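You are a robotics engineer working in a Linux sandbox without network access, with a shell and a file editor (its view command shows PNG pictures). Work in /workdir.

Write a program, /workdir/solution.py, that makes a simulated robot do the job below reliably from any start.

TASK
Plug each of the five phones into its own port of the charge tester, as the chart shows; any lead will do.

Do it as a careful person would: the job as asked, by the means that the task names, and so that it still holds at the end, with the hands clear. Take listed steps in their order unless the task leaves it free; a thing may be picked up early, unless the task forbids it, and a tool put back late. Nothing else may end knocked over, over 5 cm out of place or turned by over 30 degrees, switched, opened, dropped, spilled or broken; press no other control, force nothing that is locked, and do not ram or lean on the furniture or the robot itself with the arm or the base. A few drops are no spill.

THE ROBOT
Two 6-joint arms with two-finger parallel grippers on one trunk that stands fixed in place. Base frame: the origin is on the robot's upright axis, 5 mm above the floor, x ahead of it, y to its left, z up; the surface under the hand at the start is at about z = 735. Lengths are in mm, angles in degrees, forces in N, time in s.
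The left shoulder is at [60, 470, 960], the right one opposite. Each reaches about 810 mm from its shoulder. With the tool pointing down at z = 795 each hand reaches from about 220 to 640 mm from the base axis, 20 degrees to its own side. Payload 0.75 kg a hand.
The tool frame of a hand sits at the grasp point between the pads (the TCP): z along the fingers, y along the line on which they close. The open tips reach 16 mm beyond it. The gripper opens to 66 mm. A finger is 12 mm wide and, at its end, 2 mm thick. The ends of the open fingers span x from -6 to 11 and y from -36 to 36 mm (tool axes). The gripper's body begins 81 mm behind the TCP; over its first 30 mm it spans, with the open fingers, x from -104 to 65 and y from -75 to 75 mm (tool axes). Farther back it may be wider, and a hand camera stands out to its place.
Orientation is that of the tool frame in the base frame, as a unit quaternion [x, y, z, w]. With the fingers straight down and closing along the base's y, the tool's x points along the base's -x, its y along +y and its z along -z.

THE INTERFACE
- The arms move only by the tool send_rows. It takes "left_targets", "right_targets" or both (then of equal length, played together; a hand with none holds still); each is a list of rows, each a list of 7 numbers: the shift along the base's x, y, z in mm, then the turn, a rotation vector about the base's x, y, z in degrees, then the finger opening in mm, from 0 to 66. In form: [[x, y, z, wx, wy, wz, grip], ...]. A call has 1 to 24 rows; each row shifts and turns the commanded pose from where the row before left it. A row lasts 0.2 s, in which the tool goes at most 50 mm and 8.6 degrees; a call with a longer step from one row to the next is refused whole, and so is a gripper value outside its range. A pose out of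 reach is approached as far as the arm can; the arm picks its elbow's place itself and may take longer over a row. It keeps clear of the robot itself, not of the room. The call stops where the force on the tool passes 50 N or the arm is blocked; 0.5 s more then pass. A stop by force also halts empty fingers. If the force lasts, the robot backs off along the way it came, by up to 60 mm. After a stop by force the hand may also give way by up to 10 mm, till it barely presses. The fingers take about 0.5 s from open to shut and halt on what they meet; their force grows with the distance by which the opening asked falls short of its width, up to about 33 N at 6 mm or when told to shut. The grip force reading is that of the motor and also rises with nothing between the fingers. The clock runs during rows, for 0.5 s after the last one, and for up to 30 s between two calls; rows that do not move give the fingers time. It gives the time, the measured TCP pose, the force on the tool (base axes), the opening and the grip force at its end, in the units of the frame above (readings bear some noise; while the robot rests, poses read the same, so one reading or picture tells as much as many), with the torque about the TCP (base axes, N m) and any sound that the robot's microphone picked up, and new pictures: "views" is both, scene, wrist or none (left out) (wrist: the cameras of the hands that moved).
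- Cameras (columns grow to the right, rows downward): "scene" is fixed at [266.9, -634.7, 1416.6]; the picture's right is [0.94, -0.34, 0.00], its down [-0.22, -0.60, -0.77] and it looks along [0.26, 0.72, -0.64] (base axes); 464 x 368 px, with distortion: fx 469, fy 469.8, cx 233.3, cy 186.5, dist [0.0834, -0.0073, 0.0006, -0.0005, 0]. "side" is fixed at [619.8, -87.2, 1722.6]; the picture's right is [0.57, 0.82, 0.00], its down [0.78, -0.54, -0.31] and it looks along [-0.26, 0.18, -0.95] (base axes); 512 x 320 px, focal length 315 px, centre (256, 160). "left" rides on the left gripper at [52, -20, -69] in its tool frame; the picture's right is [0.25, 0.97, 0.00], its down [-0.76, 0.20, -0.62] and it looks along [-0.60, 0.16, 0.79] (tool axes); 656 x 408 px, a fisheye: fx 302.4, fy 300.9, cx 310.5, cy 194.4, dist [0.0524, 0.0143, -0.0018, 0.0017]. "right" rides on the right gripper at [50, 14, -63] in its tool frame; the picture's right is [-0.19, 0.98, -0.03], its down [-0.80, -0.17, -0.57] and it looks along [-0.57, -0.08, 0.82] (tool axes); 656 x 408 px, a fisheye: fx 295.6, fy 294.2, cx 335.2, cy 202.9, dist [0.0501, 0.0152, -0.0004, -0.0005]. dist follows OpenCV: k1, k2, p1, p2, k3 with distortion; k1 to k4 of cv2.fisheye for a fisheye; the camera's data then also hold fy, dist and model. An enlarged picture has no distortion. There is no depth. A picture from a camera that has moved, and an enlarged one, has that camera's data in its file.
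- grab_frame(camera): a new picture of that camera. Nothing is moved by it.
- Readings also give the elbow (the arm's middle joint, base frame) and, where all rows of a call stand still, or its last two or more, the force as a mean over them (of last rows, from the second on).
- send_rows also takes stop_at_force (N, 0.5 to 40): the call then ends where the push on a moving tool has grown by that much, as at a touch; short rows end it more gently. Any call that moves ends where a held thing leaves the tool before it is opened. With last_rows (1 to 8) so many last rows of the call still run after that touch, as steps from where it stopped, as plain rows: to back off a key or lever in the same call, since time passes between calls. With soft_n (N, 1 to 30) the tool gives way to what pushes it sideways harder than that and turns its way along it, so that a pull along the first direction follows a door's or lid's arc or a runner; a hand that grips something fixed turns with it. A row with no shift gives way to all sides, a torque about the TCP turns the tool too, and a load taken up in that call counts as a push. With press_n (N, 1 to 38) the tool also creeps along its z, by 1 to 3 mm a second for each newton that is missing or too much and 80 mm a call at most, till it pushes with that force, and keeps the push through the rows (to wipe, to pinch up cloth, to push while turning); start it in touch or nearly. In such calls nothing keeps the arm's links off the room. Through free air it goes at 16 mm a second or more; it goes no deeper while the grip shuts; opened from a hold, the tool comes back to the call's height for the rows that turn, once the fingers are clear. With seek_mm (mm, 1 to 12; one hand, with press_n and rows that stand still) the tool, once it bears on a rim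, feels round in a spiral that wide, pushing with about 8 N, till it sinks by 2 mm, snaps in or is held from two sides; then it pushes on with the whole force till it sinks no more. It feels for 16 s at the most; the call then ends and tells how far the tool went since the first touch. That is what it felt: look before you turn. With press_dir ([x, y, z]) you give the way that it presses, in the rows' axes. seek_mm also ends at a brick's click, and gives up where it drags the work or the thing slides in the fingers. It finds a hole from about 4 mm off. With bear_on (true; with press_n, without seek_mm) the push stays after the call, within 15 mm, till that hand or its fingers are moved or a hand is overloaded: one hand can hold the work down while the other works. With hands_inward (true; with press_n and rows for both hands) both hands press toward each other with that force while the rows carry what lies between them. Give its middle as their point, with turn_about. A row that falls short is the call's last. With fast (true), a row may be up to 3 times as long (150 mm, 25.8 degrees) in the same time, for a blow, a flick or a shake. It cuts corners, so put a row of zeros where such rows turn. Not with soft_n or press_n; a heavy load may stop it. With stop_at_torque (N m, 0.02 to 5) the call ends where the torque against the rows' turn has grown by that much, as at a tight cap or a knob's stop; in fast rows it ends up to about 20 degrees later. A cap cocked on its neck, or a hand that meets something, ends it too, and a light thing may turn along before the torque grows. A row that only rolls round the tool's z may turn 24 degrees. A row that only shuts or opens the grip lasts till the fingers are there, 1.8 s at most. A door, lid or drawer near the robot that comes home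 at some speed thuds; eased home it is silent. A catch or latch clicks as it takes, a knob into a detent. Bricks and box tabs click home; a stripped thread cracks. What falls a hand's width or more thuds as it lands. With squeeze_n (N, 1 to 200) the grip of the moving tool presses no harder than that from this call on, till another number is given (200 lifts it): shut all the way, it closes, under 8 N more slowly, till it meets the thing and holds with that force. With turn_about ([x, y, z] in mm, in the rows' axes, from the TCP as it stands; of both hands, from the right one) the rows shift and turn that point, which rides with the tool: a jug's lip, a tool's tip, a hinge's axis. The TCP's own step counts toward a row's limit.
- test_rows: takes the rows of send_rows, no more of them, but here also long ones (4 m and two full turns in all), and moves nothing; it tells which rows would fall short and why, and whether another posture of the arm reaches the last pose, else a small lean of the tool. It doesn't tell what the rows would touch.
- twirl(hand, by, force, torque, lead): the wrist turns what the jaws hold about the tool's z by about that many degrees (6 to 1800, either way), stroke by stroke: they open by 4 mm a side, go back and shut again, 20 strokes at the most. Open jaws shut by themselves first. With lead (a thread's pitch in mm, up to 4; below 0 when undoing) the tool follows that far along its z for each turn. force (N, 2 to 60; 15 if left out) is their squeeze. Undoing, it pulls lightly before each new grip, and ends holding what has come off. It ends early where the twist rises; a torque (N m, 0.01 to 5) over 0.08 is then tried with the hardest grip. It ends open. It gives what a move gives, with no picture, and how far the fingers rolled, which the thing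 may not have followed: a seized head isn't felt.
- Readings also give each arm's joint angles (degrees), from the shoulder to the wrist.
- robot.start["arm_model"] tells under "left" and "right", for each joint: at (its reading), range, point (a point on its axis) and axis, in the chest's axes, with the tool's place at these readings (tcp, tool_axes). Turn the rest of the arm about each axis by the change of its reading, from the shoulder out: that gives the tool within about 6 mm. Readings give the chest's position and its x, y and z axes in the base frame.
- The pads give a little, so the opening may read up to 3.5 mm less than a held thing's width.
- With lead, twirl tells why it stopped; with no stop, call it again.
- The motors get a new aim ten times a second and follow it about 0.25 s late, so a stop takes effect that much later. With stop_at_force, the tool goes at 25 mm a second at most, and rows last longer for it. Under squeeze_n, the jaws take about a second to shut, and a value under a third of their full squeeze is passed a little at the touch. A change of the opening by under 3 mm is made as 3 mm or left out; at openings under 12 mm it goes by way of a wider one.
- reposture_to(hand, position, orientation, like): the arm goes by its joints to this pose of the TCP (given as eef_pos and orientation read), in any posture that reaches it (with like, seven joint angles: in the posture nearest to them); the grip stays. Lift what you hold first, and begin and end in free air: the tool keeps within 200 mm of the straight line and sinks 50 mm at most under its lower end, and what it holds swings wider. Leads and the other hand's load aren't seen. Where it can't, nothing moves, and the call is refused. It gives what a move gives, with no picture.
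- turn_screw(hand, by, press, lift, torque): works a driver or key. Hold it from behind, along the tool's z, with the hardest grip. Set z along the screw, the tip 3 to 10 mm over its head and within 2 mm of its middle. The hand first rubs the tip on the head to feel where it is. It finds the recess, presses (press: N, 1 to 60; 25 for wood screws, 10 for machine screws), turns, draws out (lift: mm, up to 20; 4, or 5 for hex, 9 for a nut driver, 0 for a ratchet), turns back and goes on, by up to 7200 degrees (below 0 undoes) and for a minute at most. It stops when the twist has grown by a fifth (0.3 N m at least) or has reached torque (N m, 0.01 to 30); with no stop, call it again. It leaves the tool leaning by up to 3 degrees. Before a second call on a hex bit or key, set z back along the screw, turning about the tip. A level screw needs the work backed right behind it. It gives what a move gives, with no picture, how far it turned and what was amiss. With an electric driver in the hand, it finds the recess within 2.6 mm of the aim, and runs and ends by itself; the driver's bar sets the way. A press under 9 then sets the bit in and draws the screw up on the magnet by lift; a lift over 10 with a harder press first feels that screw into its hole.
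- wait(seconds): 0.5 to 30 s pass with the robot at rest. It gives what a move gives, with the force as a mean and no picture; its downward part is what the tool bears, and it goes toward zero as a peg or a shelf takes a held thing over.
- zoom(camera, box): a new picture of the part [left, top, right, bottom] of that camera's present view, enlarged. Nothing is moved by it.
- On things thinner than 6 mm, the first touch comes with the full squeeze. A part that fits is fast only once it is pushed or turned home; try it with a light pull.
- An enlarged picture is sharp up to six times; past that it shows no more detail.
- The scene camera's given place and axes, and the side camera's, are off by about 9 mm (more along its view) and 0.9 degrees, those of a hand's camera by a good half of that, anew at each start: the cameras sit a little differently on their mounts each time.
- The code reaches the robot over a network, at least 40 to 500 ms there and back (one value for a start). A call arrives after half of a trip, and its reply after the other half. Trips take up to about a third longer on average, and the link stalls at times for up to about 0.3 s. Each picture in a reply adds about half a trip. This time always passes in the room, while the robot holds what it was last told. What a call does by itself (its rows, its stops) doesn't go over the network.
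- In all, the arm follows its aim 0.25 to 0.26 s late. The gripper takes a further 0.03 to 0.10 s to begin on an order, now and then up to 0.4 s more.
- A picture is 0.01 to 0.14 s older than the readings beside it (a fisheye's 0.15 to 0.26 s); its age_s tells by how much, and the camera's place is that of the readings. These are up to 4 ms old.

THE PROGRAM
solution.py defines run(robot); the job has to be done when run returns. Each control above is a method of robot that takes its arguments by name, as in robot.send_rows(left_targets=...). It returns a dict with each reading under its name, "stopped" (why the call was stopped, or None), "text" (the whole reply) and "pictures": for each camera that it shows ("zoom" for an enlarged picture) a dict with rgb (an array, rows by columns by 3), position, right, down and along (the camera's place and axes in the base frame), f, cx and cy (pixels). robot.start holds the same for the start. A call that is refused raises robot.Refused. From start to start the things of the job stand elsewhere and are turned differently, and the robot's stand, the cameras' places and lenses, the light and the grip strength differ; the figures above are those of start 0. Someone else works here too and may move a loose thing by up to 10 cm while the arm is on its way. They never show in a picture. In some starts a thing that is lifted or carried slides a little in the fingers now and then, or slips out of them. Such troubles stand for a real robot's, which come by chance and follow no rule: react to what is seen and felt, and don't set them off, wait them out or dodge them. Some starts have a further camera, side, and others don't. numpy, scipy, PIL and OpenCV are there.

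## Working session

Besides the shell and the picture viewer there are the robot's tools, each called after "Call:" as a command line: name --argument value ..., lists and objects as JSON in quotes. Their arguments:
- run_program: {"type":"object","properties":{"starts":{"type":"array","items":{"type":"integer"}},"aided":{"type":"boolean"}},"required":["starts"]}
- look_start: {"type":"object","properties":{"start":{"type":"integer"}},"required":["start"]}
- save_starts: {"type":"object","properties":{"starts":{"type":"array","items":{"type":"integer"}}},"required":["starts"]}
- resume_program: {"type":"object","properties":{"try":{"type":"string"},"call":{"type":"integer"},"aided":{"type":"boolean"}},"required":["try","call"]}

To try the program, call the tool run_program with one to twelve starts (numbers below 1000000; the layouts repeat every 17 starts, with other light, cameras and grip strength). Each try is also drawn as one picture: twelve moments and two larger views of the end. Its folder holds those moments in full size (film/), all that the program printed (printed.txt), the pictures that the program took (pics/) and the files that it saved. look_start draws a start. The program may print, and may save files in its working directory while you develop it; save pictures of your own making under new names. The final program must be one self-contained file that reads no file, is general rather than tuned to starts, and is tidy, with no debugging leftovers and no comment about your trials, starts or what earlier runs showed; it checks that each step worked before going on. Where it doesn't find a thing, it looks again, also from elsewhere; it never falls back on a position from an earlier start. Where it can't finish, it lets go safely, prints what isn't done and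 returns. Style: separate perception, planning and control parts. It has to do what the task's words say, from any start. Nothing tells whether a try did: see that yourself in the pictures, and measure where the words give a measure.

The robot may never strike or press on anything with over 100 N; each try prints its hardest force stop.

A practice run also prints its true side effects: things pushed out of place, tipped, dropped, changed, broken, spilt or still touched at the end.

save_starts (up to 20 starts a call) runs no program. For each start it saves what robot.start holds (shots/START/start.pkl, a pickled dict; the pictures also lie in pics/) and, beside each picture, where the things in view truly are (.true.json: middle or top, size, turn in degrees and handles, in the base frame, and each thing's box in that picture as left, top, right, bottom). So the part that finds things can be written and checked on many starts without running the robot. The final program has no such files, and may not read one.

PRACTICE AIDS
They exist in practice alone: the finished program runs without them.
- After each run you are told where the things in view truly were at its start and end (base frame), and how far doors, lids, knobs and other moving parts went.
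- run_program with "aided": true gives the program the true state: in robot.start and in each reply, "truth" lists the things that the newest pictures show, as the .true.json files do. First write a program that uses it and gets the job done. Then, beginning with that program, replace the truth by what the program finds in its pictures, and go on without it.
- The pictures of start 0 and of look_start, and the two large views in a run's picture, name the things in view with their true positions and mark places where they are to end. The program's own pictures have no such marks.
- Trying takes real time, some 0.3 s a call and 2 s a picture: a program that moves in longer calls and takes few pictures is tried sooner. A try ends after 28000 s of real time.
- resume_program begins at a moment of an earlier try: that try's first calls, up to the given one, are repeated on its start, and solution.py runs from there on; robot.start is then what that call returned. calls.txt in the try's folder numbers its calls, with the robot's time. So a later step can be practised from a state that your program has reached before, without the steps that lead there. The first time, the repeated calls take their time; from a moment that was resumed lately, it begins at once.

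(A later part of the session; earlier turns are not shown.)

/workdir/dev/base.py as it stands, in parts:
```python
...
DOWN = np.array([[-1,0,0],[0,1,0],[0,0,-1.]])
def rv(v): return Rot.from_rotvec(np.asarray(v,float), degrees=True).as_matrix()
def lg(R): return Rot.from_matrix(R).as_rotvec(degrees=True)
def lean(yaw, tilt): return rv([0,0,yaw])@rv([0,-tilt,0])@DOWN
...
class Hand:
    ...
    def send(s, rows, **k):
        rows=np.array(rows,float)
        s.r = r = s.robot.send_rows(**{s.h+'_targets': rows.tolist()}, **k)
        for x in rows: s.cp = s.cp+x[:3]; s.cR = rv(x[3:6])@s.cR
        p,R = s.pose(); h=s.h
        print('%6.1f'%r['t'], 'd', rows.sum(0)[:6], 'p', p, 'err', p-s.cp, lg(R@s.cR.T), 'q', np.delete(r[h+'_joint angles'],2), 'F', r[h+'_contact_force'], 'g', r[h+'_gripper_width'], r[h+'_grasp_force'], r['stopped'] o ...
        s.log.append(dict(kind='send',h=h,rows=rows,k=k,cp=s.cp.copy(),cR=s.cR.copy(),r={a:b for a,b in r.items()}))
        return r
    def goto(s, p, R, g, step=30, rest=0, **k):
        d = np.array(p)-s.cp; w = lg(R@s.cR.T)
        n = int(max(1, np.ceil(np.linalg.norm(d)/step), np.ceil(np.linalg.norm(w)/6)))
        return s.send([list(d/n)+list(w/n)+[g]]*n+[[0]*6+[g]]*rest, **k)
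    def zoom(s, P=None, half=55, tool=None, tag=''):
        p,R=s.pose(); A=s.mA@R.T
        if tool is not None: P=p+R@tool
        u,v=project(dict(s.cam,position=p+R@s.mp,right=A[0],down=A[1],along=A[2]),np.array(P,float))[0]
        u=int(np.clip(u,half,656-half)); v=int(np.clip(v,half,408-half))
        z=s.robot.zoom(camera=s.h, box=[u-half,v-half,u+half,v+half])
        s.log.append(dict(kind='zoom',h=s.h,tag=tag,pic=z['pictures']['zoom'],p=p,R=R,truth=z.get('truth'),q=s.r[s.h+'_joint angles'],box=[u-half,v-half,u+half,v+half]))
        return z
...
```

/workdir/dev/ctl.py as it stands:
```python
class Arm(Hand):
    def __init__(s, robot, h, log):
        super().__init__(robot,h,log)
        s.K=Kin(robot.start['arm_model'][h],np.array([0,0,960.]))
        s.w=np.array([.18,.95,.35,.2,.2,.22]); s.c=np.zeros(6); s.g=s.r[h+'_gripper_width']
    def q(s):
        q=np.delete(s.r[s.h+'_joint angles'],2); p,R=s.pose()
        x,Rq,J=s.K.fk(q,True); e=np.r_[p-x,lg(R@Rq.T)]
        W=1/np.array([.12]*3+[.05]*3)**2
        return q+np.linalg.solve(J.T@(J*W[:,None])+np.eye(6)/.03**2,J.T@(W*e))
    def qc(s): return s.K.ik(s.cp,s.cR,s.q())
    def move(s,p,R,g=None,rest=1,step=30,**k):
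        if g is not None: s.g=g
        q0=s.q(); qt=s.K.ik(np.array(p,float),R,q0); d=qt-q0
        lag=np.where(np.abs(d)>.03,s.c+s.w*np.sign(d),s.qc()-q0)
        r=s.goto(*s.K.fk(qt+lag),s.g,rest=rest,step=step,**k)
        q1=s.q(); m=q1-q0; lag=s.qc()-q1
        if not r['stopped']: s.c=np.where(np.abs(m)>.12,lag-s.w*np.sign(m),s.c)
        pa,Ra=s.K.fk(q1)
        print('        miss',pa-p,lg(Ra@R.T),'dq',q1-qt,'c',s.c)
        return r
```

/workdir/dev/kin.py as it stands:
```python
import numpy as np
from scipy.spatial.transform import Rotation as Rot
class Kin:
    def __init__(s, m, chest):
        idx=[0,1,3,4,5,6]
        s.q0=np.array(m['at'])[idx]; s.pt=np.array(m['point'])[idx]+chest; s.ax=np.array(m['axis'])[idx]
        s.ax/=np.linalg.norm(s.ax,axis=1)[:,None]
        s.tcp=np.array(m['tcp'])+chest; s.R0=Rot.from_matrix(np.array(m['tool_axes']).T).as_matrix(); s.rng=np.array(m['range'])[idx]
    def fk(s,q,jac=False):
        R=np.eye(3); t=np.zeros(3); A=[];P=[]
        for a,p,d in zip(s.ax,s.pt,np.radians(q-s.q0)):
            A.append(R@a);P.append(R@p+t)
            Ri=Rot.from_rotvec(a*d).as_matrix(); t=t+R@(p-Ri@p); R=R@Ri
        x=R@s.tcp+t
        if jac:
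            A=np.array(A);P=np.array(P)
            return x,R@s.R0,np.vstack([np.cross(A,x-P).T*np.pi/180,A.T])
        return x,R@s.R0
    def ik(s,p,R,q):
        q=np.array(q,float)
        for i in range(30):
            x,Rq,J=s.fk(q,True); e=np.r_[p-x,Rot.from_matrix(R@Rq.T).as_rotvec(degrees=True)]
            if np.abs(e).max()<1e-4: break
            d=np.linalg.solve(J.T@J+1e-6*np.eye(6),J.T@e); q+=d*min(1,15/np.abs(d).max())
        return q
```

Call:
run_program --starts '[0,1,2]'

```text
start 0: the program ran to its end; ended at 176 s after 113 calls; force stops 0; side effects: none; picture: runs/006_start0/film.png
truly, at the start (base frame, mm): white charging lead middle [319.0, 278.0, 737.0]; wide lead plug middle [456.0, 302.0, 739.0], turned -94.0 degrees; slim lead plug middle [438.0, 236.0, 739.0], turned -87.0 degrees; blue charging lead middle [314.0, 186.0, 737.0]; wide lead plug middle [450.0, 151.0, 739.0], turned -108.0 degrees; slim lead plug middle [419.0, 131.0, 739.0], turned -105.0 degrees; black charging lead middle [287.0, 105.0, 737.0]; wide lead plug middle [417.0, 48.0, 739.0], turned -138.0 degrees; slim lead plug middle [363.0, 27.0, 739.0], turned -78.0 degrees; teal charging lead middle [319.0, -62.0, 737.0]; wide lead plug middle [411.0, 17.0, 739.0], turned -76.0 degrees; slim lead plug middle [461.0, -53.0, 739.0], turned -90.0 degrees; purple charging lead middle [324.0, -180.0, 737.0]; wide lead plug middle [453.0, -175.0, 739.0], turned -100.0 degrees; slim lead plug middle [453.0, -193.0, 739.0], turned -86.0 degrees; cased phone middle [550.0, 232.0, 775.0], turned -82.0 degrees
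truly, at the end (base frame, mm): white charging lead middle [319.0, 278.0, 737.0]; wide lead plug middle [456.0, 302.0, 739.0], turned -94.0 degrees; slim lead plug middle [438.0, 236.0, 739.0], turned -87.0 degrees; blue charging lead middle [314.0, 186.0, 737.0]; wide lead plug middle [450.0, 151.0, 739.0], turned -108.0 degrees; slim lead plug middle [419.0, 131.0, 739.0], turned -105.0 degrees; black charging lead middle [287.0, 105.0, 737.0]; wide lead plug middle [417.0, 48.0, 739.0], turned -138.0 degrees; slim lead plug middle [363.0, 27.0, 739.0], turned -78.0 degrees; teal charging lead middle [319.0, -62.0, 737.0]; wide lead plug middle [411.0, 17.0, 739.0], turned -76.0 degrees; slim lead plug middle [461.0, -53.0, 739.0], turned -90.0 degrees; purple charging lead middle [324.0, -180.0, 737.0]; wide lead plug middle [453.0, -175.0, 739.0], turned -100.0 degrees; slim lead plug middle [453.0, -193.0, 739.0], turned -86.0 degrees; cased phone middle [539.0, 312.0, 775.0], turned -82.0 degrees

start 1: the program ran to its end; ended at 181 s after 113 calls; force stops 0; side effects: none; picture: runs/006_start1/film.png
truly, at the start (base frame, mm): white charging lead middle [284.0, 240.0, 745.0]; wide lead plug middle [398.0, 159.0, 747.0], turned -102.0 degrees; slim lead plug middle [330.0, 178.0, 745.0], turned -56.0 degrees; blue charging lead middle [365.0, 111.0, 743.0]; wide lead plug middle [504.0, 149.0, 746.0], turned -87.0 degrees; slim lead plug middle [481.0, 84.0, 745.0], turned -71.0 degrees; black charging lead middle [351.0, -79.0, 745.0]; wide lead plug middle [427.0, 22.0, 746.0], turned -61.0 degrees; slim lead plug middle [488.0, -53.0, 745.0], turned -99.0 degrees; teal charging lead middle [344.0, -146.0, 743.0]; wide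 lead plug middle [462.0, -86.0, 746.0], turned -73.0 degrees; slim lead plug middle [473.0, -129.0, 745.0], turned -73.0 degrees; purple charging lead middle [368.0, -257.0, 743.0]; wide lead plug middle [479.0, -203.0, 746.0], turned -39.0 degrees; slim lead plug middle [500.0, -249.0, 745.0], turned -78.0 degrees; cased phone middle [588.0, 72.0, 782.0], turned -90.0 degrees
truly, at the end (base frame, mm): white charging lead middle [284.0, 240.0, 745.0]; wide lead plug middle [398.0, 159.0, 747.0], turned -102.0 degrees; slim lead plug middle [330.0, 178.0, 745.0], turned -56.0 degrees; blue charging lead middle [365.0, 111.0, 743.0]; wide lead plug middle [504.0, 149.0, 746.0], turned -87.0 degrees; slim lead plug middle [481.0, 84.0, 745.0], turned -71.0 degrees; black charging lead middle [351.0, -79.0, 745.0]; wide lead plug middle [427.0, 22.0, 746.0], turned -61.0 degrees; slim lead plug middle [488.0, -53.0, 745.0], turned -99.0 degrees; teal charging lead middle [344.0, -146.0, 743.0]; wide lead plug middle [462.0, -86.0, 746.0], turned -73.0 degrees; slim lead plug middle [473.0, -129.0, 745.0], turned -73.0 degrees; purple charging lead middle [368.0, -257.0, 743.0]; wide lead plug middle [479.0, -203.0, 746.0], turned -39.0 degrees; slim lead plug middle [500.0, -249.0, 745.0], turned -78.0 degrees; screenless phone middle [529.0, -489.0, 759.0], turned -108.0 degrees

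start 2: the program ran to its end; ended at 184 s after 113 calls; force stops 0; side effects: none; picture: runs/006_start2/film.png
truly, at the start (base frame, mm): white charging lead middle [314.0, 277.0, 753.0]; wide lead plug middle [471.0, 313.0, 753.0], turned -59.0 degrees; slim lead plug middle [361.0, 268.0, 753.0], turned -40.0 degrees; blue charging lead middle [337.0, 198.0, 752.0]; wide lead plug middle [459.0, 210.0, 753.0], turned -66.0 degrees; slim lead plug middle [463.0, 147.0, 753.0], turned -120.0 degrees; black charging lead middle [294.0, 34.0, 752.0]; wide lead plug middle [402.0, 110.0, 753.0], turned -66.0 degrees; slim lead plug middle [419.0, 70.0, 753.0], turned -70.0 degrees; teal charging lead middle [297.0, 43.0, 752.0]; wide lead plug middle [423.0, 1.0, 753.0], turned -114.0 degrees; slim lead plug middle [400.0, -37.0, 753.0], turned -114.0 degrees; purple charging lead middle [342.0, -70.0, 751.0]; wide lead plug middle [479.0, -90.0, 753.0], turned -110.0 degrees; slim lead plug middle [408.0, -189.0, 753.0], turned -155.0 degrees; cased phone middle [564.0, -110.0, 789.0], turned -94.0 degrees
truly, at the end (base frame, mm): white charging lead middle [314.0, 277.0, 753.0]; wide lead plug middle [471.0, 313.0, 753.0], turned -59.0 degrees; slim lead plug middle [361.0, 268.0, 753.0], turned -40.0 degrees; blue charging lead middle [337.0, 198.0, 752.0]; wide lead plug middle [459.0, 210.0, 753.0], turned -66.0 degrees; slim lead plug middle [463.0, 147.0, 753.0], turned -120.0 degrees; black charging lead middle [294.0, 34.0, 752.0]; wide lead plug middle [402.0, 110.0, 753.0], turned -66.0 degrees; slim lead plug middle [419.0, 70.0, 753.0], turned -70.0 degrees; teal charging lead middle [297.0, 43.0, 752.0]; wide lead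 plug middle [423.0, 1.0, 753.0], turned -114.0 degrees; slim lead plug middle [400.0, -37.0, 753.0], turned -114.0 degrees; purple charging lead middle [342.0, -70.0, 751.0]; wide lead plug middle [479.0, -90.0, 753.0], turned -110.0 degrees; slim lead plug middle [408.0, -189.0, 753.0], turned -155.0 degrees; screenless phone middle [476.0, -421.0, 765.0], turned -113.0 degrees
```

```bash
cd /workdir; ls runs; d=$(ls -d runs/* | tail -1); cat $d/printed.txt | sed 's/  */ /g' | (head -5; echo; tail -9)
```

```text
002_start0
003_start0
004_start0
005_start0
006_start0
006_start1
006_start2
 1.2 d [0. 0. 0. 0. 0. 0.] p [ 376.4 230.2 1030.3] err [-0.3 0.3 0. ] [ 0.11 -0. -0. ] q [37.1 8. 85.5 0.2 87.4 36.9] F [-2.0, 2.1, -1.9] g 66.0 0.0 
 2.6 d [0.03 0. 0. 0. 0. 0. ] p [ 376.4 230.2 1030.3] err [-0.33 0.3 0. ] [ 0.11 -0. -0. ] q [37.1 8. 85.5 0.2 87.4 36.9] F [-1.2, 0.9, -1.4] g 66.0 0.1 
 3.9 d [0. 0. 0. 0. 0. 0.] p [348.7 -51.2 988.8] err [0. 0.1 0. ] [0. 0. 0.] q [55.4 32.8 55.7 0. 92.6 55.1] F [1.2, 3.4, 0.1] g 66.0 0.2 
 5.1 d [0.03 0. 0. 0. 0. 0. ] p [348.7 -51.2 988.8] err [-0.03 0.1 0. ] [0. 0. 0.] q [55.4 32.8 55.7 0. 92.6 55.1] F [1.5, 2.9, 1.5] g 66.0 0.1 
 7.0 d [-46.73 170.1 -30.3 -0.34 -0.8 0.23] p [ 330.5 399. 1001.5] err [ 0.5 -1. 1.5] [0. 0.46 0.11] q [ 14.7 -13.4 115.9 0.1 78.1 14.7] F [4.2, -1.2, 0.7] g 66.0 0.0 

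 175.3 d [10.48 0.49 14.94 -2.64 -1.44 0.38] p [375.2 5.2 786.2] err [ -4.8 5.2 -13.8] [ 1.48 0.55 -0.25] q [ 65.5 44.6 82.4 -44.7 42.2 85.9] F [3.3, -8.7, -4.1] g 66.0 0.2 
 179.0 d [-50. 400. 200. 3.05 34.91 9.69] p [328.9 401. 996.9] err [-1.1 1. -3.1] [-0.23 0.8 0.23] q [ 14.1 -13.4 116.7 0.4 77.5 14.2] F [1.4, 0.7, -2.4] g 66.0 0.0 
 180.2 d [ 0. 0. -24. 0. 0. 0.] p [ 328.8 -400.3 1001.1] err [-1.2 -0.3 25.1] [0.57 0.34 0.23] q [ 14. -14. 116.4 0.7 77.8 13.7] F [0.0, 0.5, -0.9] g 66.0 0.0 stopped in row 2 (right hand): the force on the tool changed by as much as was asked; the commanded pose now lies on the row's line, as far along as the tool got ["stopped in row 2 (right hand): the force on the tool changed by as much as was asked; the commanded pose now lies on the row's line, as far along as the tool got"]
 181.2 d [ 0. 0. 24. 0. 0. 0.] p [ 328.7 -400.6 1001.1] err [-1.3 -0.6 1.1] [0.8 0.46 0.23] q [ 13.8 -14. 116.4 1. 77.9 13.4] F [1.5, 0.4, 1.6] g 66.0 0.1 stopped in row 2 (right hand): the force on the tool changed by as much as was asked; the commanded pose now lies on the row's line, as far along as the tool got ["stopped in row 2 (right hand): the force on the tool changed by as much as was asked; the commanded pose now lies on the row's line, as far along as the tool got"]
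 182.5 d [0. 0. 0. 0. 0. 0.] p [ 328.7 -400.6 1001.1] err [-1.3 -0.6 1.1] [0.8 0.46 0.23] q [ 13.8 -14. 116.4 1. 77.9 13.4] F [1.4, 0.6, 1.2] g 66.0 0.1 
 183.8 d [0.03 0. 0. 0. 0. 0. ] p [ 328.7 -400.6 1001.1] err [-1.33 -0.6 1.1 ] [0.8 0.46 0.23] q [ 13.8 -14. 116.4 1. 77.9 13.4] F [1.9, 0.2, 0.9] g 66.0 0.1 
every row is in reach
right hand would fall short: row 1 (row 1: the arm is stretched; short by 318.0 mm and 0.0 degrees; no clear posture reaches the last pose from here)
 
```

```bash
cd /workdir && cat > tmp/a.py <<'EOF'
import sys; sys.path.insert(0,'dev')
from base import *; from kin import *
from scipy.optimize import least_squares
def qfine(K,r,h):
    q=np.delete(r[h+'_joint angles'],2); p=np.array(r[h+'_eef_pos']); R=Rot.from_quat(r[h+'_orientation']).as_matrix()
    x,Rq,J=K.fk(q,True); e=np.r_[p-x,lg(R@Rq.T)]
    W=1/np.array([.12]*3+[.05]*3)**2
    return q+np.linalg.solve(J.T@(J*W[:,None])+np.eye(6)/.03**2,J.T@(W*e)), e
for s in (0,2):
  S,log=pickle.load(open(f'runs/006_start{s}/log.pkl','rb'))
  for h in ('left','right'):
    K=Kin(S['arm_model'][h],np.array([0,0,960.]))
    M=[l for l in log if l['h']==h]; M=M[3:53] if h=='left' else M[2:52]
    print(s,h, 'fk resid', np.std([qfine(K,l['r'],h)[1] for l in M],0), np.mean([qfine(K,l['r'],h)[1] for l in M],0))
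    for i in range(0,50,5):
        lag=[]
        for l in M[i:i+5]:
            q,_=qfine(K,l['r'],h); lag.append(K.ik(l['cp'],l['cR'],q)-q)
        print(q.round(0),'c',(lag[2]+lag[3])/2,'w',np.abs(lag[2]-lag[3])/2)
EOF
python3 tmp/a.py
```

```text
0 left fk resid [0.2  0.28 0.3  0.05 0.06 0.05] [ 0.02 -0.07  0.05 -0.02 -0.01 -0.  ]
[49. 14. 84. -0. 83. 49.] c [ 0.1  -0.09 -0.4   0.05  0.22 -0.05] w [0.11 0.94 0.74 0.22 0.41 0.08]
[ 59.  28.  99. -45.  44.  89.] c [-0.04  0.11 -1.14  0.63  0.47 -0.32] w [0.01 0.83 0.63 0.4  0.2  0.44]
[ 57.  50.  62. -38.  60.  83.] c [-0.15 -0.05 -1.92  0.68  0.92 -0.68] w [0.14 0.94 0.37 0.14 0.14 0.2 ]
[ 47.  29.  99. -42.  30.  69.] c [ 0.19  0.13 -1.2   0.34  0.87 -0.17] w [0.2  1.03 0.77 0.   0.39 0.06]
[ 39.  22. 113. -51.  27.  81.] c [-0.03  0.07 -0.9   0.36  0.54 -0.34] w [0.19 0.73 0.68 0.48 0.36 0.46]
[ 30.  13. 127. -60.  25.  92.] c [ 0.31  0.42 -0.82  0.04  0.59  0.44] w [0.14 0.69 0.4  0.09 0.11 0.11]
[ 21.  11. 139.  41.   7. -49.] c [ 0.65  0.71 -0.53 -5.05 -1.19  5.62] w [0.04 0.54 0.5  1.66 0.3  1.84]
[ 52.  28. 110. -36.  46. 108.] c [-0.27  0.24 -1.11  0.76 -0.05 -0.73] w [0.19 0.91 0.64 0.31 0.35 0.11]
[ 63.  36.  99. -52.  41. 101.] c [-0.15 -0.02 -1.15  1.    0.42 -0.77] w [0.16 0.98 0.71 0.15 0.41 0.2 ]
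[ 65.  45.  82. -45.  42.  86.] c [ 0.07 -0.02 -1.57  0.79  0.83 -0.48] w [0.1  0.97 0.63 0.26 0.4  0.36]
0 right fk resid [0.24 0.25 0.32 0.07 0.06 0.07] [-0.    0.08  0.04  0.    0.    0.  ]
[49. 14. 83.  0. 83. 48.] c [ 0.06  0.08 -0.28 -0.1   0.04  0.1 ] w [0.15 0.7  0.35 0.06 0.1  0.04]
[ 59.  28.  99. -45.  43.  89.] c [ 0.28  0.44 -1.17  0.12  0.85  0.28] w [0.12 0.85 0.48 0.4  0.24 0.25]
[ 57.  50.  62. -37.  61.  83.] c [-0.04  0.08 -1.75  0.29  0.97 -0.38] w [0.13 0.98 0.47 0.24 0.2  0.11]
[ 47.  29.  99. -42.  30.  69.] c [ 0.14  0.14 -0.84 -0.79  0.58  0.96] w [0.13 0.86 0.48 0.26 0.2  0.39]
[ 39.  21. 113. -50.  27.  79.] c [ 0.31  0.38 -0.72 -0.82  0.5   1.25] w [0.01 0.7  0.37 0.5  0.06 0.65]
[ 30.  12. 127. -61.  25.  92.] c [ 0.17  0.8  -0.71 -0.98  0.33  1.29] w [0.19 0.7  0.57 0.26 0.24 0.04]
[ 21.  11. 139.  40.   8. -48.] c [ 0.8   0.94 -0.11 -1.75 -2.17  2.39] w [0.09 0.5  0.37 0.55 0.39 0.6 ]
[ 52.  28. 109. -36.  46. 108.] c [-0.3   0.5  -0.96  0.61  0.08 -0.54] w [0.24 0.77 0.31 0.18 0.14 0.28]
[ 62.  36.  99. -51.  41. 100.] c [-0.04  0.34 -1.15  0.49  0.47 -0.14] w [0.24 0.86 0.29 0.25 0.24 0.25]
[ 65.  44.  82. -44.  42.  86.] c [ 0.09  0.2  -1.42  0.18  0.82  0.06] w [0.12 1.   0.54 0.24 0.3  0.12]
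2 left fk resid [0.24 0.27 0.33 0.07 0.05 0.06] [-0.   -0.06  0.05 -0.02 -0.01 -0.01]
[49. 14. 84. -0. 83. 49.] c [-0.1  -0.21 -0.15  0.2  -0.01 -0.22] w [0.21 0.65 0.24 0.02 0.06 0.25]
[ 59.  28.  99. -46.  44.  90.] c [-0.26 -0.16 -0.82  0.85  0.04 -0.66] w [0.13 0.79 0.48 0.34 0.35 0.2 ]
[ 57.  50.  61. -37.  61.  83.] c [-0.18 -0.35 -1.25  0.53  0.56 -0.58] w [0.17 1.06 0.59 0.22 0.42 0.09]
[ 47.  30.  99. -43.  31.  70.] c [ 0.01 -0.09 -0.95  0.55  0.45 -0.41] w [0.18 0.83 0.53 0.37 0.41 0.21]
[ 39.  21. 113. -51.  28.  81.] c [-0.07  0.08 -0.73  0.6   0.01 -0.65] w [0.13 0.75 0.51 0.46 0.26 0.44]
[ 30.  13. 127. -60.  25.  92.] c [-0.21  0.34 -0.74  0.58 -0.04 -0.61] w [0.18 0.64 0.41 0.24 0.21 0.15]
[ 21.  11. 139.  42.   7. -50.] c [ 0.62  0.71 -0.49 -5.03 -1.23  5.32] w [0.19 0.55 0.36 1.4  0.16 1.4 ]
[ 52.  28. 109. -36.  46. 108.] c [-0.44  0.21 -0.88  0.86 -0.27 -0.73] w [0.19 0.8  0.36 0.11 0.2  0.2 ]
[ 62.  36.  99. -51.  41. 101.] c [-0.19 -0.01 -1.08  0.91  0.16 -0.91] w [0.17 0.72 0.24 0.13 0.08 0.07]
[ 66.  45.  82. -45.  42.  86.] c [-0.06 -0.09 -1.29  0.61  0.53 -0.39] w [0.16 0.92 0.44 0.2  0.29 0.25]
2 right fk resid [0.25 0.26 0.26 0.07 0.05 0.05] [ 0.02 -0.04  0.01  0.01 -0.01 -0.  ]
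[49. 14. 83.  0. 83. 49.] c [ 0.09  0.12 -0.07 -0.31 -0.17  0.2 ] w [0.13 0.65 0.37 0.14 0.18 0.05]
[ 59.  28.  99. -45.  44.  89.] c [ 0.1   0.49 -1.04  0.15  0.61  0.35] w [0.03 0.78 0.49 0.23 0.07 0.21]
[ 57.  49.  62. -37.  61.  83.] c [ 0.04  0.19 -1.52  0.15  0.8   0.14] w [0.11 0.99 0.54 0.09 0.26 0.  ]
[ 47.  29.  99. -41.  30.  69.] c [ 0.18  0.49 -0.99 -1.02  0.5   1.39] w [0.12 0.76 0.47 0.15 0.25 0.1 ]
[ 39.  21. 113. -50.  28.  80.] c [ 0.15  0.67 -0.9  -0.52  0.46  0.99] w [0.09 0.66 0.44 0.44 0.12 0.46]
[ 30.  12. 127. -59.  25.  91.] c [ 0.29  1.2  -0.92 -0.99  0.55  1.49] w [0.1  0.62 0.58 0.6  0.31 0.51]
[ 21.  11. 139.  36.   9. -44.] c [ 0.77  1.35 -0.31 -2.9  -2.37  3.55] w [0.05 0.5  0.43 1.4  0.31 1.35]
[ 52.  27. 110. -36.  46. 107.] c [-0.23  0.91 -1.16  0.6   0.1  -0.16] w [0.19 0.8  0.51 0.25 0.31 0.25]
[ 62.  36.  99. -51.  41. 100.] c [-0.03  0.56 -1.18  0.38  0.41 -0.05] w [0.13 0.86 0.57 0.24 0.38 0.31]
[ 65.  44.  82. -44.  42.  85.] c [ 0.11  0.36 -1.46  0.19  0.87  0.14] w [0.07 0.94 0.62 0.25 0.26 0.16]
```

```bash
cd /workdir && cat > tmp/a.py <<'EOF'
import sys; sys.path.insert(0,'dev')
from base import *; from kin import *
def qfine(K,r,h):
    q=np.delete(r[h+'_joint angles'],2); p=np.array(r[h+'_eef_pos']); R=Rot.from_quat(r[h+'_orientation']).as_matrix()
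    x,Rq,J=K.fk(q,True); e=np.r_[p-x,lg(R@Rq.T)]
    W=1/np.array([.12]*3+[.05]*3)**2
    return q+np.linalg.solve(J.T@(J*W[:,None])+np.eye(6)/.03**2,J.T@(W*e)), e
for s in (0,1,2):
  S,log=pickle.load(open(f'runs/006_start{s}/log.pkl','rb'))
  for h in ('left','right'):
    K=Kin(S['arm_model'][h],np.array([0,0,960.]))
    M=[l for l in log if l['h']==h]; M=M[1:53] if h=='left' else M[1:52]
    Q=np.array([qfine(K,l['r'],h)[0] for l in M]); A=[];b=[];jj=[];big=[]
    for i in range(1,len(M)):
        l=M[i]; q=Q[i]
        if abs(q[4])<15: continue
        lag=K.ik(l['cp'],l['cR'],q)-q; x,R,J=K.fk(q,True); Ji=np.linalg.inv(J)
        com=-R[:,2]*120; tau=-(J[2]*180/np.pi+np.cross(J[3:].T,com)[:,2])/100
        for j in range(6):
            d=Q[i,j]-Q[i-1,j]
            if abs(d)<.3: continue
            a=np.zeros(24); a[:3]=-Ji[j,:3]; a[3:6]=-Ji[j,3:]@R; a[6+j]=tau[j]; a[12+j]=np.sign(d); a[18+j]=np.sign(d)*abs(tau[j])
            A.append(a); b.append(lag[j]); jj.append(j); big.append(abs(d))
    A=np.array(A);b=np.array(b);jj=np.array(jj)
    x=np.linalg.solve(A.T@A+1e-4*np.eye(24),A.T@b); r=b-A@x
    R0=Rot.from_quat(S[h+'_orientation']).as_matrix()
    print(s,h,'dp',x[:3],'dR',x[3:6],'toDOWN',lg(R0.T@DOWN),'\n   sag',x[6:12],'w',x[12:18],'wk',x[18:],'rms',np.array([r[jj==j].std() for j in range(6)]))
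EOF
python3 tmp/a.py
```

```text
0 left dp [0.05 0.23 7.67] dR [ 0.79 -0.8  -0.01] toDOWN [ 0.57 -0.8  -0.23] 
   sag [ 0.   -0.26 -0.14 -0.58 -0.02  1.21] w [0.12 0.27 0.86 0.2  0.23 0.23] wk [ 0.    0.12 -0.13  0.26  0.76  0.88] rms [0.09 0.13 0.21 0.2  0.16 0.22]
0 right dp [-0.03  0.65  7.39] dR [-0.96 -0.44  0.  ] toDOWN [-0.8  -0.46  0.23] 
   sag [ 0.   -0.19 -0.18 -0.2   0.46  0.27] w [ 0.13  0.24 -0.01  0.1   0.23  0.15] wk [ 0.    0.12  0.16  0.25 -0.45  0.28] rms [0.13 0.11 0.17 0.27 0.21 0.34]
1 left dp [ 1.54 -2.23  9.02] dR [ 1.06 -0.68 -0.  ] toDOWN [ 0.69 -0.57 -0.11] 
   sag [ 0.   -0.2  -0.25 -0.46 -0.18  1.54] w [ 0.13 -0.04  0.26  0.21  0.18  0.21] wk [0.   0.19 0.06 0.06 0.71 0.42] rms [0.1  0.11 0.14 0.24 0.18 0.29]
1 right dp [0.58 0.65 6.08] dR [-0.73 -0.78  0.12] toDOWN [-0.46 -0.8   0.46] 
   sag [ 0.   -0.21 -0.21 -0.4   0.25 -1.21] w [0.16 0.21 0.34 0.26 0.33 0.18] wk [ 0.    0.13  0.07 -0.31 -0.26  0.49] rms [0.08 0.13 0.18 0.24 0.19 0.25]
2 left dp [ 0.22 -0.9   6.86] dR [ 0.6  -0.84 -0.03] toDOWN [ 0.34 -0.8  -0.23] 
   sag [ 0.   -0.22 -0.17 -0.68 -0.36  0.11] w [0.14 0.21 0.43 0.07 0.14 0.2 ] wk [ 0.    0.13 -0.01  0.57  1.36  0.03] rms [0.09 0.1  0.18 0.25 0.21 0.24]
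2 right dp [0.69 1.41 8.9 ] dR [-1.07 -0.59 -0.05] toDOWN [-0.8  -0.57  0.23] 
   sag [ 0.   -0.16 -0.25 -0.39 -0.54 -0.15] w [0.09 0.21 0.72 0.19 0.23 0.21] wk [ 0.    0.12 -0.09  0.14  0.4   0.35] rms [0.08 0.1  0.11 0.2  0.16 0.21]
```

```bash
cd /workdir && cat > tmp/a.py <<'EOF'
import sys; sys.path.insert(0,'dev')
from base import *; from kin import *
def qfine(K,r,h):
    q=np.delete(r[h+'_joint angles'],2); p=np.array(r[h+'_eef_pos']); R=Rot.from_quat(r[h+'_orientation']).as_matrix()
    x,Rq,J=K.fk(q,True); e=np.r_[p-x,lg(R@Rq.T)]
    W=1/np.array([.12]*3+[.05]*3)**2
    return q+np.linalg.solve(J.T@(J*W[:,None])+np.eye(6)/.03**2,J.T@(W*e)), e
for s in (0,1,2):
  S,log=pickle.load(open(f'runs/006_start{s}/log.pkl','rb'))
  for h in ('left','right'):
    K=Kin(S['arm_model'][h],np.array([0,0,960.]))
    M=[l for l in log if l['h']==h]; M=M[1:53] if h=='left' else M[1:52]
    if s==0 and h=='right': M+=[l for l in pickle.load(open('runs/004_start0/log.pkl','rb')) if l['kind']=='send' and l['h']==h]
    A=[];b=[];jj=[]
    for l in M:
        q=qfine(K,l['r'],h)[0]
        if abs(q[4])<15: continue
        lag=K.ik(l['cp'],l['cR'],q)-q; x,R,J=K.fk(q,True); Ji=np.linalg.inv(J)
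        com=-R[:,2]*120; g=-(J[2]*180/np.pi+np.cross(J[3:].T,com)[:,2])/100
        tau=-(J[:3].T@l['r'][h+'_contact_force']*180/np.pi/1000+J[3:].T@l['r'][h+'_wrist_torque'])
        for j in range(6):
            a=np.zeros(24); a[:3]=-Ji[j,:3]; a[3:6]=-Ji[j,3:]@R; a[6+j]=g[j]; a[12+j]=tau[j]; a[18+j]=0.1
            A.append(a); b.append(lag[j]); jj.append(j)
    A=np.array(A);b=np.array(b);jj=np.array(jj)
    x=np.linalg.solve(A.T@A+1e-4*np.eye(24),A.T@b); r=b-A@x
    R0=Rot.from_quat(S[h+'_orientation']).as_matrix()
    print(s,h,'dp',x[:3],'dR',x[3:6],'toDOWN',lg(R0.T@DOWN),'\n   sag',x[6:12],'deg/Nm',x[12:18],'c',x[18:]*.1,'rms',np.array([r[jj==j].std() for j in range(6)]))
EOF
python3 tmp/a.py
```

```text
0 left dp [0.6  0.89 7.7 ] dR [ 0.6  -0.81 -0.07] toDOWN [ 0.57 -0.8  -0.23] 
   sag [ 0.   -0.07 -0.02 -0.62  0.04  0.66] deg/Nm [ 0.13  0.8   0.26 -1.11 -0.19 -2.67] c [-0.06 -0.5  -0.37 -0.02  0.19 -0.01] rms [0.13 0.7  0.26 0.25 0.22 0.28]
0 right dp [0.84 0.64 7.27] dR [-0.92 -0.42  0.11] toDOWN [-0.8  -0.46  0.23] 
   sag [ 0.   -0.   -0.36 -0.56  0.68  0.14] deg/Nm [ 0.12  0.27  0.26 -0.44  0.08  1.32] c [-0.12 -0.57  0.29  0.17 -0.04 -0.01] rms [0.17 0.68 0.23 0.27 0.4  0.38]
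1 left dp [ 2.17 -1.23  7.48] dR [ 0.96 -0.49 -0.19] toDOWN [ 0.69 -0.57 -0.11] 
   sag [ 0.    0.03 -0.08 -0.75  0.3   0.8 ] deg/Nm [ 0.16  1.18  0.25 -0.82 -0.2  -4.11] c [-0.19 -0.37 -0.4   0.19 -0.1  -0.02] rms [0.13 0.61 0.16 0.29 0.21 0.3 ]
1 right dp [ 1.28 -0.31  5.7 ] dR [-0.54 -0.74  0.25] toDOWN [-0.46 -0.8   0.46] 
   sag [ 0.   -0.14 -0.08 -0.66  0.55 -0.84] deg/Nm [ 0.16  0.73  0.27 -0.75 -0.25 -2.04] c [-0.1   0.1  -0.35  0.05  0.13  0.  ] rms [0.12 0.74 0.2  0.26 0.22 0.28]
2 left dp [ 0.62 -0.41  6.07] dR [ 0.55 -0.75 -0.13] toDOWN [ 0.34 -0.8  -0.23] 
   sag [ 0.   -0.13  0.05 -1.07 -0.28  0.09] deg/Nm [ 0.15  1.01  0.26 -1.25 -0.19 -3.05] c [-0.08  0.08 -0.56  0.13 -0.07 -0.01] rms [0.12 0.62 0.18 0.28 0.23 0.27]
2 right dp [1.33 1.16 8.1 ] dR [-0.98 -0.48  0.15] toDOWN [-0.8  -0.57  0.23] 
   sag [ 0.   -0.16 -0.12 -0.83 -0.2  -0.52] deg/Nm [ 0.09  0.9   0.28 -1.06 -0.22 -3.  ] c [-0.09  0.49 -0.45  0.23  0.02 -0.  ] rms [0.1  0.67 0.15 0.23 0.19 0.26]
```

```bash
cd /workdir && cat > tmp/a.py <<'EOF'
import sys; sys.path.insert(0,'dev')
from base import *; from kin import *
def qfine(K,r,h):
    q=np.delete(r[h+'_joint angles'],2); p=np.array(r[h+'_eef_pos']); R=Rot.from_quat(r[h+'_orientation']).as_matrix()
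    x,Rq,J=K.fk(q,True); e=np.r_[p-x,lg(R@Rq.T)]
    W=1/np.array([.12]*3+[.05]*3)**2
    return q+np.linalg.solve(J.T@(J*W[:,None])+np.eye(6)/.03**2,J.T@(W*e)), e
S=pickle.load(open('shots/0/start.pkl','rb')); h='right'; K=Kin(S['arm_model'][h],np.array([0,0,960.]))
for run in ('003','004'):
    M=[l for l in pickle.load(open(f'runs/{run}_start0/log.pkl','rb')) if l['kind']=='send' and l['h']==h][(1 if run=='003' else 5):]
    L=[];T=[];U=[]
    for l in M:
        q=qfine(K,l['r'],h)[0]
        lag=K.ik(l['cp']+[0,.6,7.4],l['cR']@rv([-.96,-.44,0]),q)-q; x,R,J=K.fk(q,True)
        L.append(lag);T.append(-J[:3].T@l['r'][h+'_contact_force']*180/np.pi/1000);U.append(-J[3:].T@l['r'][h+'_wrist_torque'])
        if run=='004': print(lag,T[-1],U[-1])
    L,T,U=map(np.array,(L,T,U))
    for j in range(6):
        A=np.c_[T[:,j],U[:,j],np.ones(len(L))]; x=np.linalg.lstsq(A,L[:,j],rcond=1e-4)[0]; print(j,x,(A@x-L[:,j]).std(),L[:,j].std())
EOF
python3 tmp/a.py
```

```text
0 [ 0.02 -0.09 -0.05] 0.1189656229122693 0.1200998415099802
1 [ 0.73  2.72 -0.8 ] 0.2914043881258367 0.6784729020513173
2 [ 0.29  0.93 -0.62] 0.13514200380669397 0.30706756031852017
3 [-0.35  1.29  0.16] 0.11104439244982363 0.1559224268246746
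4 [-0.05  0.9   0.19] 0.07335177783438648 0.1476604346071998
5 [347.85  -1.56  -0.21] 0.10119112371744168 0.15757556283195592
[-0.06 -0.18 -0.86 -0.05 -0.22  0.04] [-0.    0.57 -0.86 -0.16 -0.7  -0.  ] [ 0.11 -0.12 -0.12 -0.06 -0.14 -0.03]
[-0.05 -0.28 -0.7  -0.2  -0.29  0.19] [ 0.45  0.35 -1.43 -0.2  -1.06 -0.  ] [ 0.08 -0.08 -0.08 -0.04 -0.11 -0.02]
[-0.05 -0.16 -0.78 -0.17 -0.21  0.14] [ 0.2   0.8  -1.31 -0.2  -1.08 -0.  ] [ 0.09 -0.13 -0.13 -0.06 -0.14 -0.01]
[-0.12  0.17 -0.87 -0.07 -0.42  0.25] [-0.34  2.8  -0.9  -0.15 -1.37 -0.  ] [ 0.17 -0.22 -0.22 -0.1  -0.25 -0.03]
[-0.18  0.51 -0.94 -0.   -0.61  0.42] [-0.27  4.95 -0.44  0.01 -1.8  -0.  ] [ 0.12 -0.34 -0.34 -0.08 -0.29  0.07]
[-0.24  0.8  -0.96  0.02 -0.83  0.65] [ 0.36  6.46 -0.99  0.04 -2.74 -0.  ] [ 0.14 -0.45 -0.45 -0.08 -0.38  0.11]
[-0.33  1.08 -0.92 -0.02 -1.2   1.01] [ 0.39  8.49 -1.07  0.09 -3.46 -0.  ] [ 0.2  -0.57 -0.57 -0.17 -0.46  0.1 ]
[-0.41  1.38 -0.93  0.02 -1.5   0.94] [-0.77  9.99 -0.38  0.1  -3.32 -0.  ] [ 0.28 -0.71 -0.71 -0.14 -0.65  0.14]
[-0.45  1.74 -1.06  0.05 -1.66  1.09] [-0.52 10.67 -1.03  0.02 -3.98 -0.  ] [ 0.3  -0.8  -0.8  -0.16 -0.71  0.17]
0 [-0.1  -2.2   0.15] 0.044864185214286645 0.14839216995173415
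1 [ 0.04 -2.07 -0.44] 0.03847624231938459 0.6913523275774283
2 [-0.06  0.3  -0.84] 0.04896185299830421 0.09834678507439557
3 [ 0.52 -0.21 -0.04] 0.04075814923163106 0.08027070094577157
4 [0.15 1.7  0.16] 0.05315955801895947 0.5283472637019736
5 [-0.02  4.88  0.26] 0.12640812734651788 0.38282769394606486
```

```bash
cd /workdir && cat > dev/e6.py <<'EOF'
def run(robot):
    log=[]
    try: body(robot,log)
    finally: pickle.dump((robot.start,log),open('log.pkl','wb'))
    print(' '*3000)
def body(robot,log):
    L=Arm(robot,'left',log); H=Arm(robot,'right',log)
    for A,sg in ((H,-1),(L,1)):
        p=np.array([340,sg*330,1040.])
        A.goto(p,DOWN,66)
        A.r=robot.reposture_to(hand=A.h,position=p.tolist(),orientation=[0,1,0,0]); print(A.r['text'])
        A.cp=p; A.cR=DOWN
        A.send([[0]*6+[66]])
    for A,sg in ((H,-1),(L,1)):
        A.goto([380,sg*250,1040],DOWN,66,rest=1,views='wrist')
        A.zoom([440,sg*250,740],100,tag='top')
        A.goto([380,sg*50,1040],DOWN,66,rest=1,views='wrist')
        A.zoom([440,sg*50,740],100,tag='top')
        A.goto([380,sg*50,950],lean(0,35),66,rest=1,views='wrist')
        A.zoom([520,sg*50,775],110,tag='front')
        A.goto([380,sg*200,950],lean(0,30),66,rest=1,views='wrist')
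        A.zoom([520,sg*200,775],110,tag='front')
        A.goto([320,sg*150,830],DOWN,66,rest=1,views='wrist')
        A.zoom(tool=[0,0,10],half=140,tag='finger66')
        A.send([[0]*6+[30]]*2)
        A.zoom(tool=[0,0,10],half=90,tag='finger30')
        A.goto([340,sg*330,1040],DOWN,66)
EOF
cat dev/base.py dev/kin.py dev/ctl.py dev/e6.py > solution.py
```

```text
(no output)
```

Call:
run_program --starts '[17,22,25,28,31]' --aided true

```text
start 17: the program ran to its end; ended at 35 s after 32 calls; force stops 0; side effects: none; picture: runs/007_start17/film.png
truly, at the start (base frame, mm): white charging lead middle [319.0, 278.0, 737.0]; wide lead plug middle [456.0, 302.0, 739.0], turned -94.0 degrees; slim lead plug middle [438.0, 237.0, 739.0], turned -87.0 degrees; blue charging lead middle [318.0, 184.0, 737.0]; wide lead plug middle [459.0, 149.0, 739.0], turned -109.0 degrees; slim lead plug middle [417.0, 135.0, 739.0], turned -99.0 degrees; black charging lead middle [287.0, 105.0, 737.0]; wide lead plug middle [417.0, 48.0, 739.0], turned -140.0 degrees; slim lead plug middle [362.0, 29.0, 739.0], turned -77.0 degrees; teal charging lead middle [318.0, -61.0, 737.0]; wide lead plug middle [410.0, 16.0, 739.0], turned -79.0 degrees; slim lead plug middle [461.0, -53.0, 739.0], turned -92.0 degrees; purple charging lead middle [324.0, -180.0, 737.0]; wide lead plug middle [453.0, -175.0, 739.0], turned -100.0 degrees; slim lead plug middle [453.0, -193.0, 739.0], turned -86.0 degrees; cased phone middle [597.0, -120.0, 775.0], turned -82.0 degrees
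truly, at the end (base frame, mm): white charging lead middle [319.0, 278.0, 737.0]; wide lead plug middle [456.0, 302.0, 739.0], turned -94.0 degrees; slim lead plug middle [438.0, 237.0, 739.0], turned -87.0 degrees; blue charging lead middle [318.0, 184.0, 737.0]; wide lead plug middle [459.0, 149.0, 739.0], turned -109.0 degrees; slim lead plug middle [417.0, 135.0, 739.0], turned -99.0 degrees; black charging lead middle [287.0, 105.0, 737.0]; wide lead plug middle [417.0, 48.0, 739.0], turned -140.0 degrees; slim lead plug middle [362.0, 29.0, 739.0], turned -77.0 degrees; teal charging lead middle [318.0, -61.0, 737.0]; wide lead plug middle [410.0, 16.0, 739.0], turned -79.0 degrees; slim lead plug middle [461.0, -53.0, 739.0], turned -92.0 degrees; purple charging lead middle [324.0, -180.0, 737.0]; wide lead plug middle [453.0, -175.0, 739.0], turned -100.0 degrees; slim lead plug middle [453.0, -193.0, 739.0], turned -86.0 degrees; cased phone middle [539.0, 312.0, 775.0], turned -82.0 degrees

start 22: the program ran to its end; ended at 36 s after 32 calls; force stops 0; side effects: none; picture: runs/007_start22/film.png
truly, at the start (base frame, mm): white charging lead middle [390.0, 348.0, 743.0]; wide lead plug middle [508.0, 272.0, 746.0], turned -132.0 degrees; slim lead plug middle [455.0, 245.0, 745.0], turned -137.0 degrees; blue charging lead middle [294.0, 141.0, 743.0]; wide lead plug middle [424.0, 141.0, 746.0], turned -117.0 degrees; slim lead plug middle [408.0, 73.0, 745.0], turned -80.0 degrees; black charging lead middle [436.0, 99.0, 744.0]; wide lead plug middle [564.0, 181.0, 746.0], turned -74.0 degrees; slim lead plug middle [548.0, 92.0, 745.0], turned -64.0 degrees; teal charging lead middle [301.0, -56.0, 743.0]; wide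 lead plug middle [395.0, -56.0, 746.0], turned -125.0 degrees; slim lead plug middle [447.0, -71.0, 745.0], turned -93.0 degrees; purple charging lead middle [328.0, -255.0, 743.0]; wide lead plug middle [453.0, -244.0, 746.0], turned -111.0 degrees; slim lead plug middle [450.0, -336.0, 745.0], turned -106.0 degrees; cased phone middle [552.0, -194.0, 781.0], turned -104.0 degrees
truly, at the end (base frame, mm): white charging lead middle [390.0, 348.0, 743.0]; wide lead plug middle [508.0, 272.0, 746.0], turned -132.0 degrees; slim lead plug middle [455.0, 245.0, 745.0], turned -137.0 degrees; blue charging lead middle [294.0, 141.0, 743.0]; wide lead plug middle [424.0, 141.0, 746.0], turned -117.0 degrees; slim lead plug middle [408.0, 73.0, 745.0], turned -80.0 degrees; black charging lead middle [436.0, 99.0, 744.0]; wide lead plug middle [564.0, 181.0, 746.0], turned -74.0 degrees; slim lead plug middle [548.0, 92.0, 745.0], turned -64.0 degrees; teal charging lead middle [301.0, -56.0, 743.0]; wide lead plug middle [395.0, -56.0, 746.0], turned -125.0 degrees; slim lead plug middle [447.0, -71.0, 745.0], turned -93.0 degrees; purple charging lead middle [328.0, -255.0, 743.0]; wide lead plug middle [453.0, -244.0, 746.0], turned -111.0 degrees; slim lead plug middle [450.0, -336.0, 745.0], turned -106.0 degrees; cased phone middle [533.0, -271.0, 781.0], turned -104.0 degrees

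start 25: the program ran to its end; ended at 47 s after 32 calls; force stops 0; side effects: none; picture: runs/007_start25/film.png
truly, at the start (base frame, mm): white charging lead middle [345.0, 259.0, 750.0]; wide lead plug middle [423.0, 368.0, 752.0], turned -45.0 degrees; slim lead plug middle [452.0, 334.0, 751.0], turned -45.0 degrees; blue charging lead middle [329.0, 250.0, 752.0]; wide lead plug middle [459.0, 252.0, 752.0], turned -62.0 degrees; slim lead plug middle [441.0, 194.0, 751.0], turned -104.0 degrees; black charging lead middle [283.0, 99.0, 750.0]; wide lead plug middle [409.0, 165.0, 752.0], turned -67.0 degrees; slim lead plug middle [400.0, 119.0, 751.0], turned -68.0 degrees; teal charging lead middle [336.0, 31.0, 750.0]; wide lead plug middle [456.0, 89.0, 752.0], turned -74.0 degrees; slim lead plug middle [466.0, 46.0, 751.0], turned -74.0 degrees; purple charging lead middle [296.0, 22.0, 752.0]; wide lead plug middle [429.0, 58.0, 752.0], turned -82.0 degrees; slim lead plug middle [421.0, 3.0, 752.0], turned -92.0 degrees; cased phone middle [544.0, 436.0, 788.0], turned -82.0 degrees
truly, at the end (base frame, mm): white charging lead middle [345.0, 259.0, 750.0]; wide lead plug middle [423.0, 368.0, 752.0], turned -45.0 degrees; slim lead plug middle [452.0, 334.0, 751.0], turned -45.0 degrees; blue charging lead middle [329.0, 250.0, 752.0]; wide lead plug middle [459.0, 252.0, 752.0], turned -62.0 degrees; slim lead plug middle [441.0, 194.0, 751.0], turned -104.0 degrees; black charging lead middle [283.0, 99.0, 750.0]; wide lead plug middle [409.0, 165.0, 752.0], turned -67.0 degrees; slim lead plug middle [400.0, 119.0, 751.0], turned -68.0 degrees; teal charging lead middle [336.0, 31.0, 750.0]; wide lead plug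 middle [456.0, 89.0, 752.0], turned -74.0 degrees; slim lead plug middle [466.0, 46.0, 751.0], turned -74.0 degrees; purple charging lead middle [296.0, 22.0, 752.0]; wide lead plug middle [429.0, 58.0, 752.0], turned -82.0 degrees; slim lead plug middle [421.0, 3.0, 752.0], turned -92.0 degrees; cased phone middle [555.0, 356.0, 788.0], turned -82.0 degrees

start 28: the program ran to its end; ended at 37 s after 32 calls; force stops 0; side effects: none; picture: runs/007_start28/film.png
truly, at the start (base frame, mm): white charging lead middle [442.0, 79.0, 746.0]; wide lead plug middle [537.0, 89.0, 747.0], turned -68.0 degrees; slim lead plug middle [573.0, 56.0, 747.0], turned -101.0 degrees; blue charging lead middle [362.0, 24.0, 745.0]; wide lead plug middle [467.0, -41.0, 747.0], turned -95.0 degrees; slim lead plug middle [459.0, -58.0, 746.0], turned -113.0 degrees; black charging lead middle [373.0, -105.0, 745.0]; wide lead plug middle [505.0, -112.0, 747.0], turned -103.0 degrees; slim lead plug middle [493.0, -155.0, 746.0], turned -103.0 degrees; teal charging lead middle [378.0, -214.0, 746.0]; wide lead plug middle [474.0, -173.0, 747.0], turned -68.0 degrees; slim lead plug middle [526.0, -248.0, 746.0], turned -107.0 degrees; purple charging lead middle [420.0, -288.0, 745.0]; wide lead plug middle [525.0, -359.0, 747.0], turned -143.0 degrees; slim lead plug middle [466.0, -406.0, 746.0], turned 175.0 degrees; cased phone middle [592.0, -422.0, 782.0], turned -102.0 degrees
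truly, at the end (base frame, mm): white charging lead middle [442.0, 79.0, 746.0]; wide lead plug middle [537.0, 89.0, 747.0], turned -68.0 degrees; slim lead plug middle [573.0, 56.0, 747.0], turned -101.0 degrees; blue charging lead middle [362.0, 24.0, 745.0]; wide lead plug middle [467.0, -41.0, 747.0], turned -95.0 degrees; slim lead plug middle [459.0, -58.0, 746.0], turned -113.0 degrees; black charging lead middle [373.0, -105.0, 745.0]; wide lead plug middle [505.0, -112.0, 747.0], turned -103.0 degrees; slim lead plug middle [493.0, -155.0, 746.0], turned -103.0 degrees; teal charging lead middle [378.0, -214.0, 746.0]; wide lead plug middle [474.0, -173.0, 747.0], turned -68.0 degrees; slim lead plug middle [526.0, -248.0, 746.0], turned -107.0 degrees; purple charging lead middle [420.0, -288.0, 745.0]; wide lead plug middle [525.0, -359.0, 747.0], turned -143.0 degrees; slim lead plug middle [466.0, -406.0, 746.0], turned 175.0 degrees; cased phone middle [609.0, -344.0, 782.0], turned -102.0 degrees

start 31: the program ran to its end; ended at 51 s after 32 calls; force stops 0; side effects: none; picture: runs/007_start31/film.png
truly, at the start (base frame, mm): white charging lead middle [406.0, 167.0, 751.0]; wide lead plug middle [520.0, 239.0, 753.0], turned -64.0 degrees; slim lead plug middle [538.0, 147.0, 753.0], turned -105.0 degrees; blue charging lead middle [301.0, 105.0, 751.0]; wide lead plug middle [437.0, 65.0, 753.0], turned -131.0 degrees; slim lead plug middle [402.0, 74.0, 753.0], turned -94.0 degrees; black charging lead middle [345.0, -39.0, 756.0]; wide lead plug middle [453.0, 19.0, 754.0], turned -33.0 degrees; slim lead plug middle [464.0, -35.0, 755.0], turned -110.0 degrees; teal charging lead middle [361.0, -49.0, 753.0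]; wide lead plug middle [434.0, -97.0, 754.0], turned -139.0 degrees; slim lead plug middle [462.0, -174.0, 753.0], turned -136.0 degrees; purple charging lead middle [325.0, -315.0, 751.0]; wide lead plug middle [414.0, -251.0, 753.0], turned -84.0 degrees; slim lead plug middle [447.0, -252.0, 753.0], turned -65.0 degrees; cased phone middle [589.0, -216.0, 789.0], turned -96.0 degrees
truly, at the end (base frame, mm): white charging lead middle [406.0, 167.0, 751.0]; wide lead plug middle [520.0, 239.0, 753.0], turned -64.0 degrees; slim lead plug middle [538.0, 147.0, 753.0], turned -105.0 degrees; blue charging lead middle [301.0, 105.0, 751.0]; wide lead plug middle [437.0, 65.0, 753.0], turned -131.0 degrees; slim lead plug middle [402.0, 74.0, 753.0], turned -94.0 degrees; black charging lead middle [345.0, -39.0, 756.0]; wide lead plug middle [453.0, 19.0, 754.0], turned -33.0 degrees; slim lead plug middle [464.0, -35.0, 755.0], turned -110.0 degrees; teal charging lead middle [361.0, -49.0, 753.0]; wide lead plug middle [434.0, -97.0, 754.0], turned -139.0 degrees; slim lead plug middle [462.0, -174.0, 753.0], turned -136.0 degrees; purple charging lead middle [325.0, -315.0, 751.0]; wide lead plug middle [414.0, -251.0, 753.0], turned -84.0 degrees; slim lead plug middle [447.0, -252.0, 753.0], turned -65.0 degrees; cased phone middle [581.0, -297.0, 789.0], turned -96.0 degrees
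```

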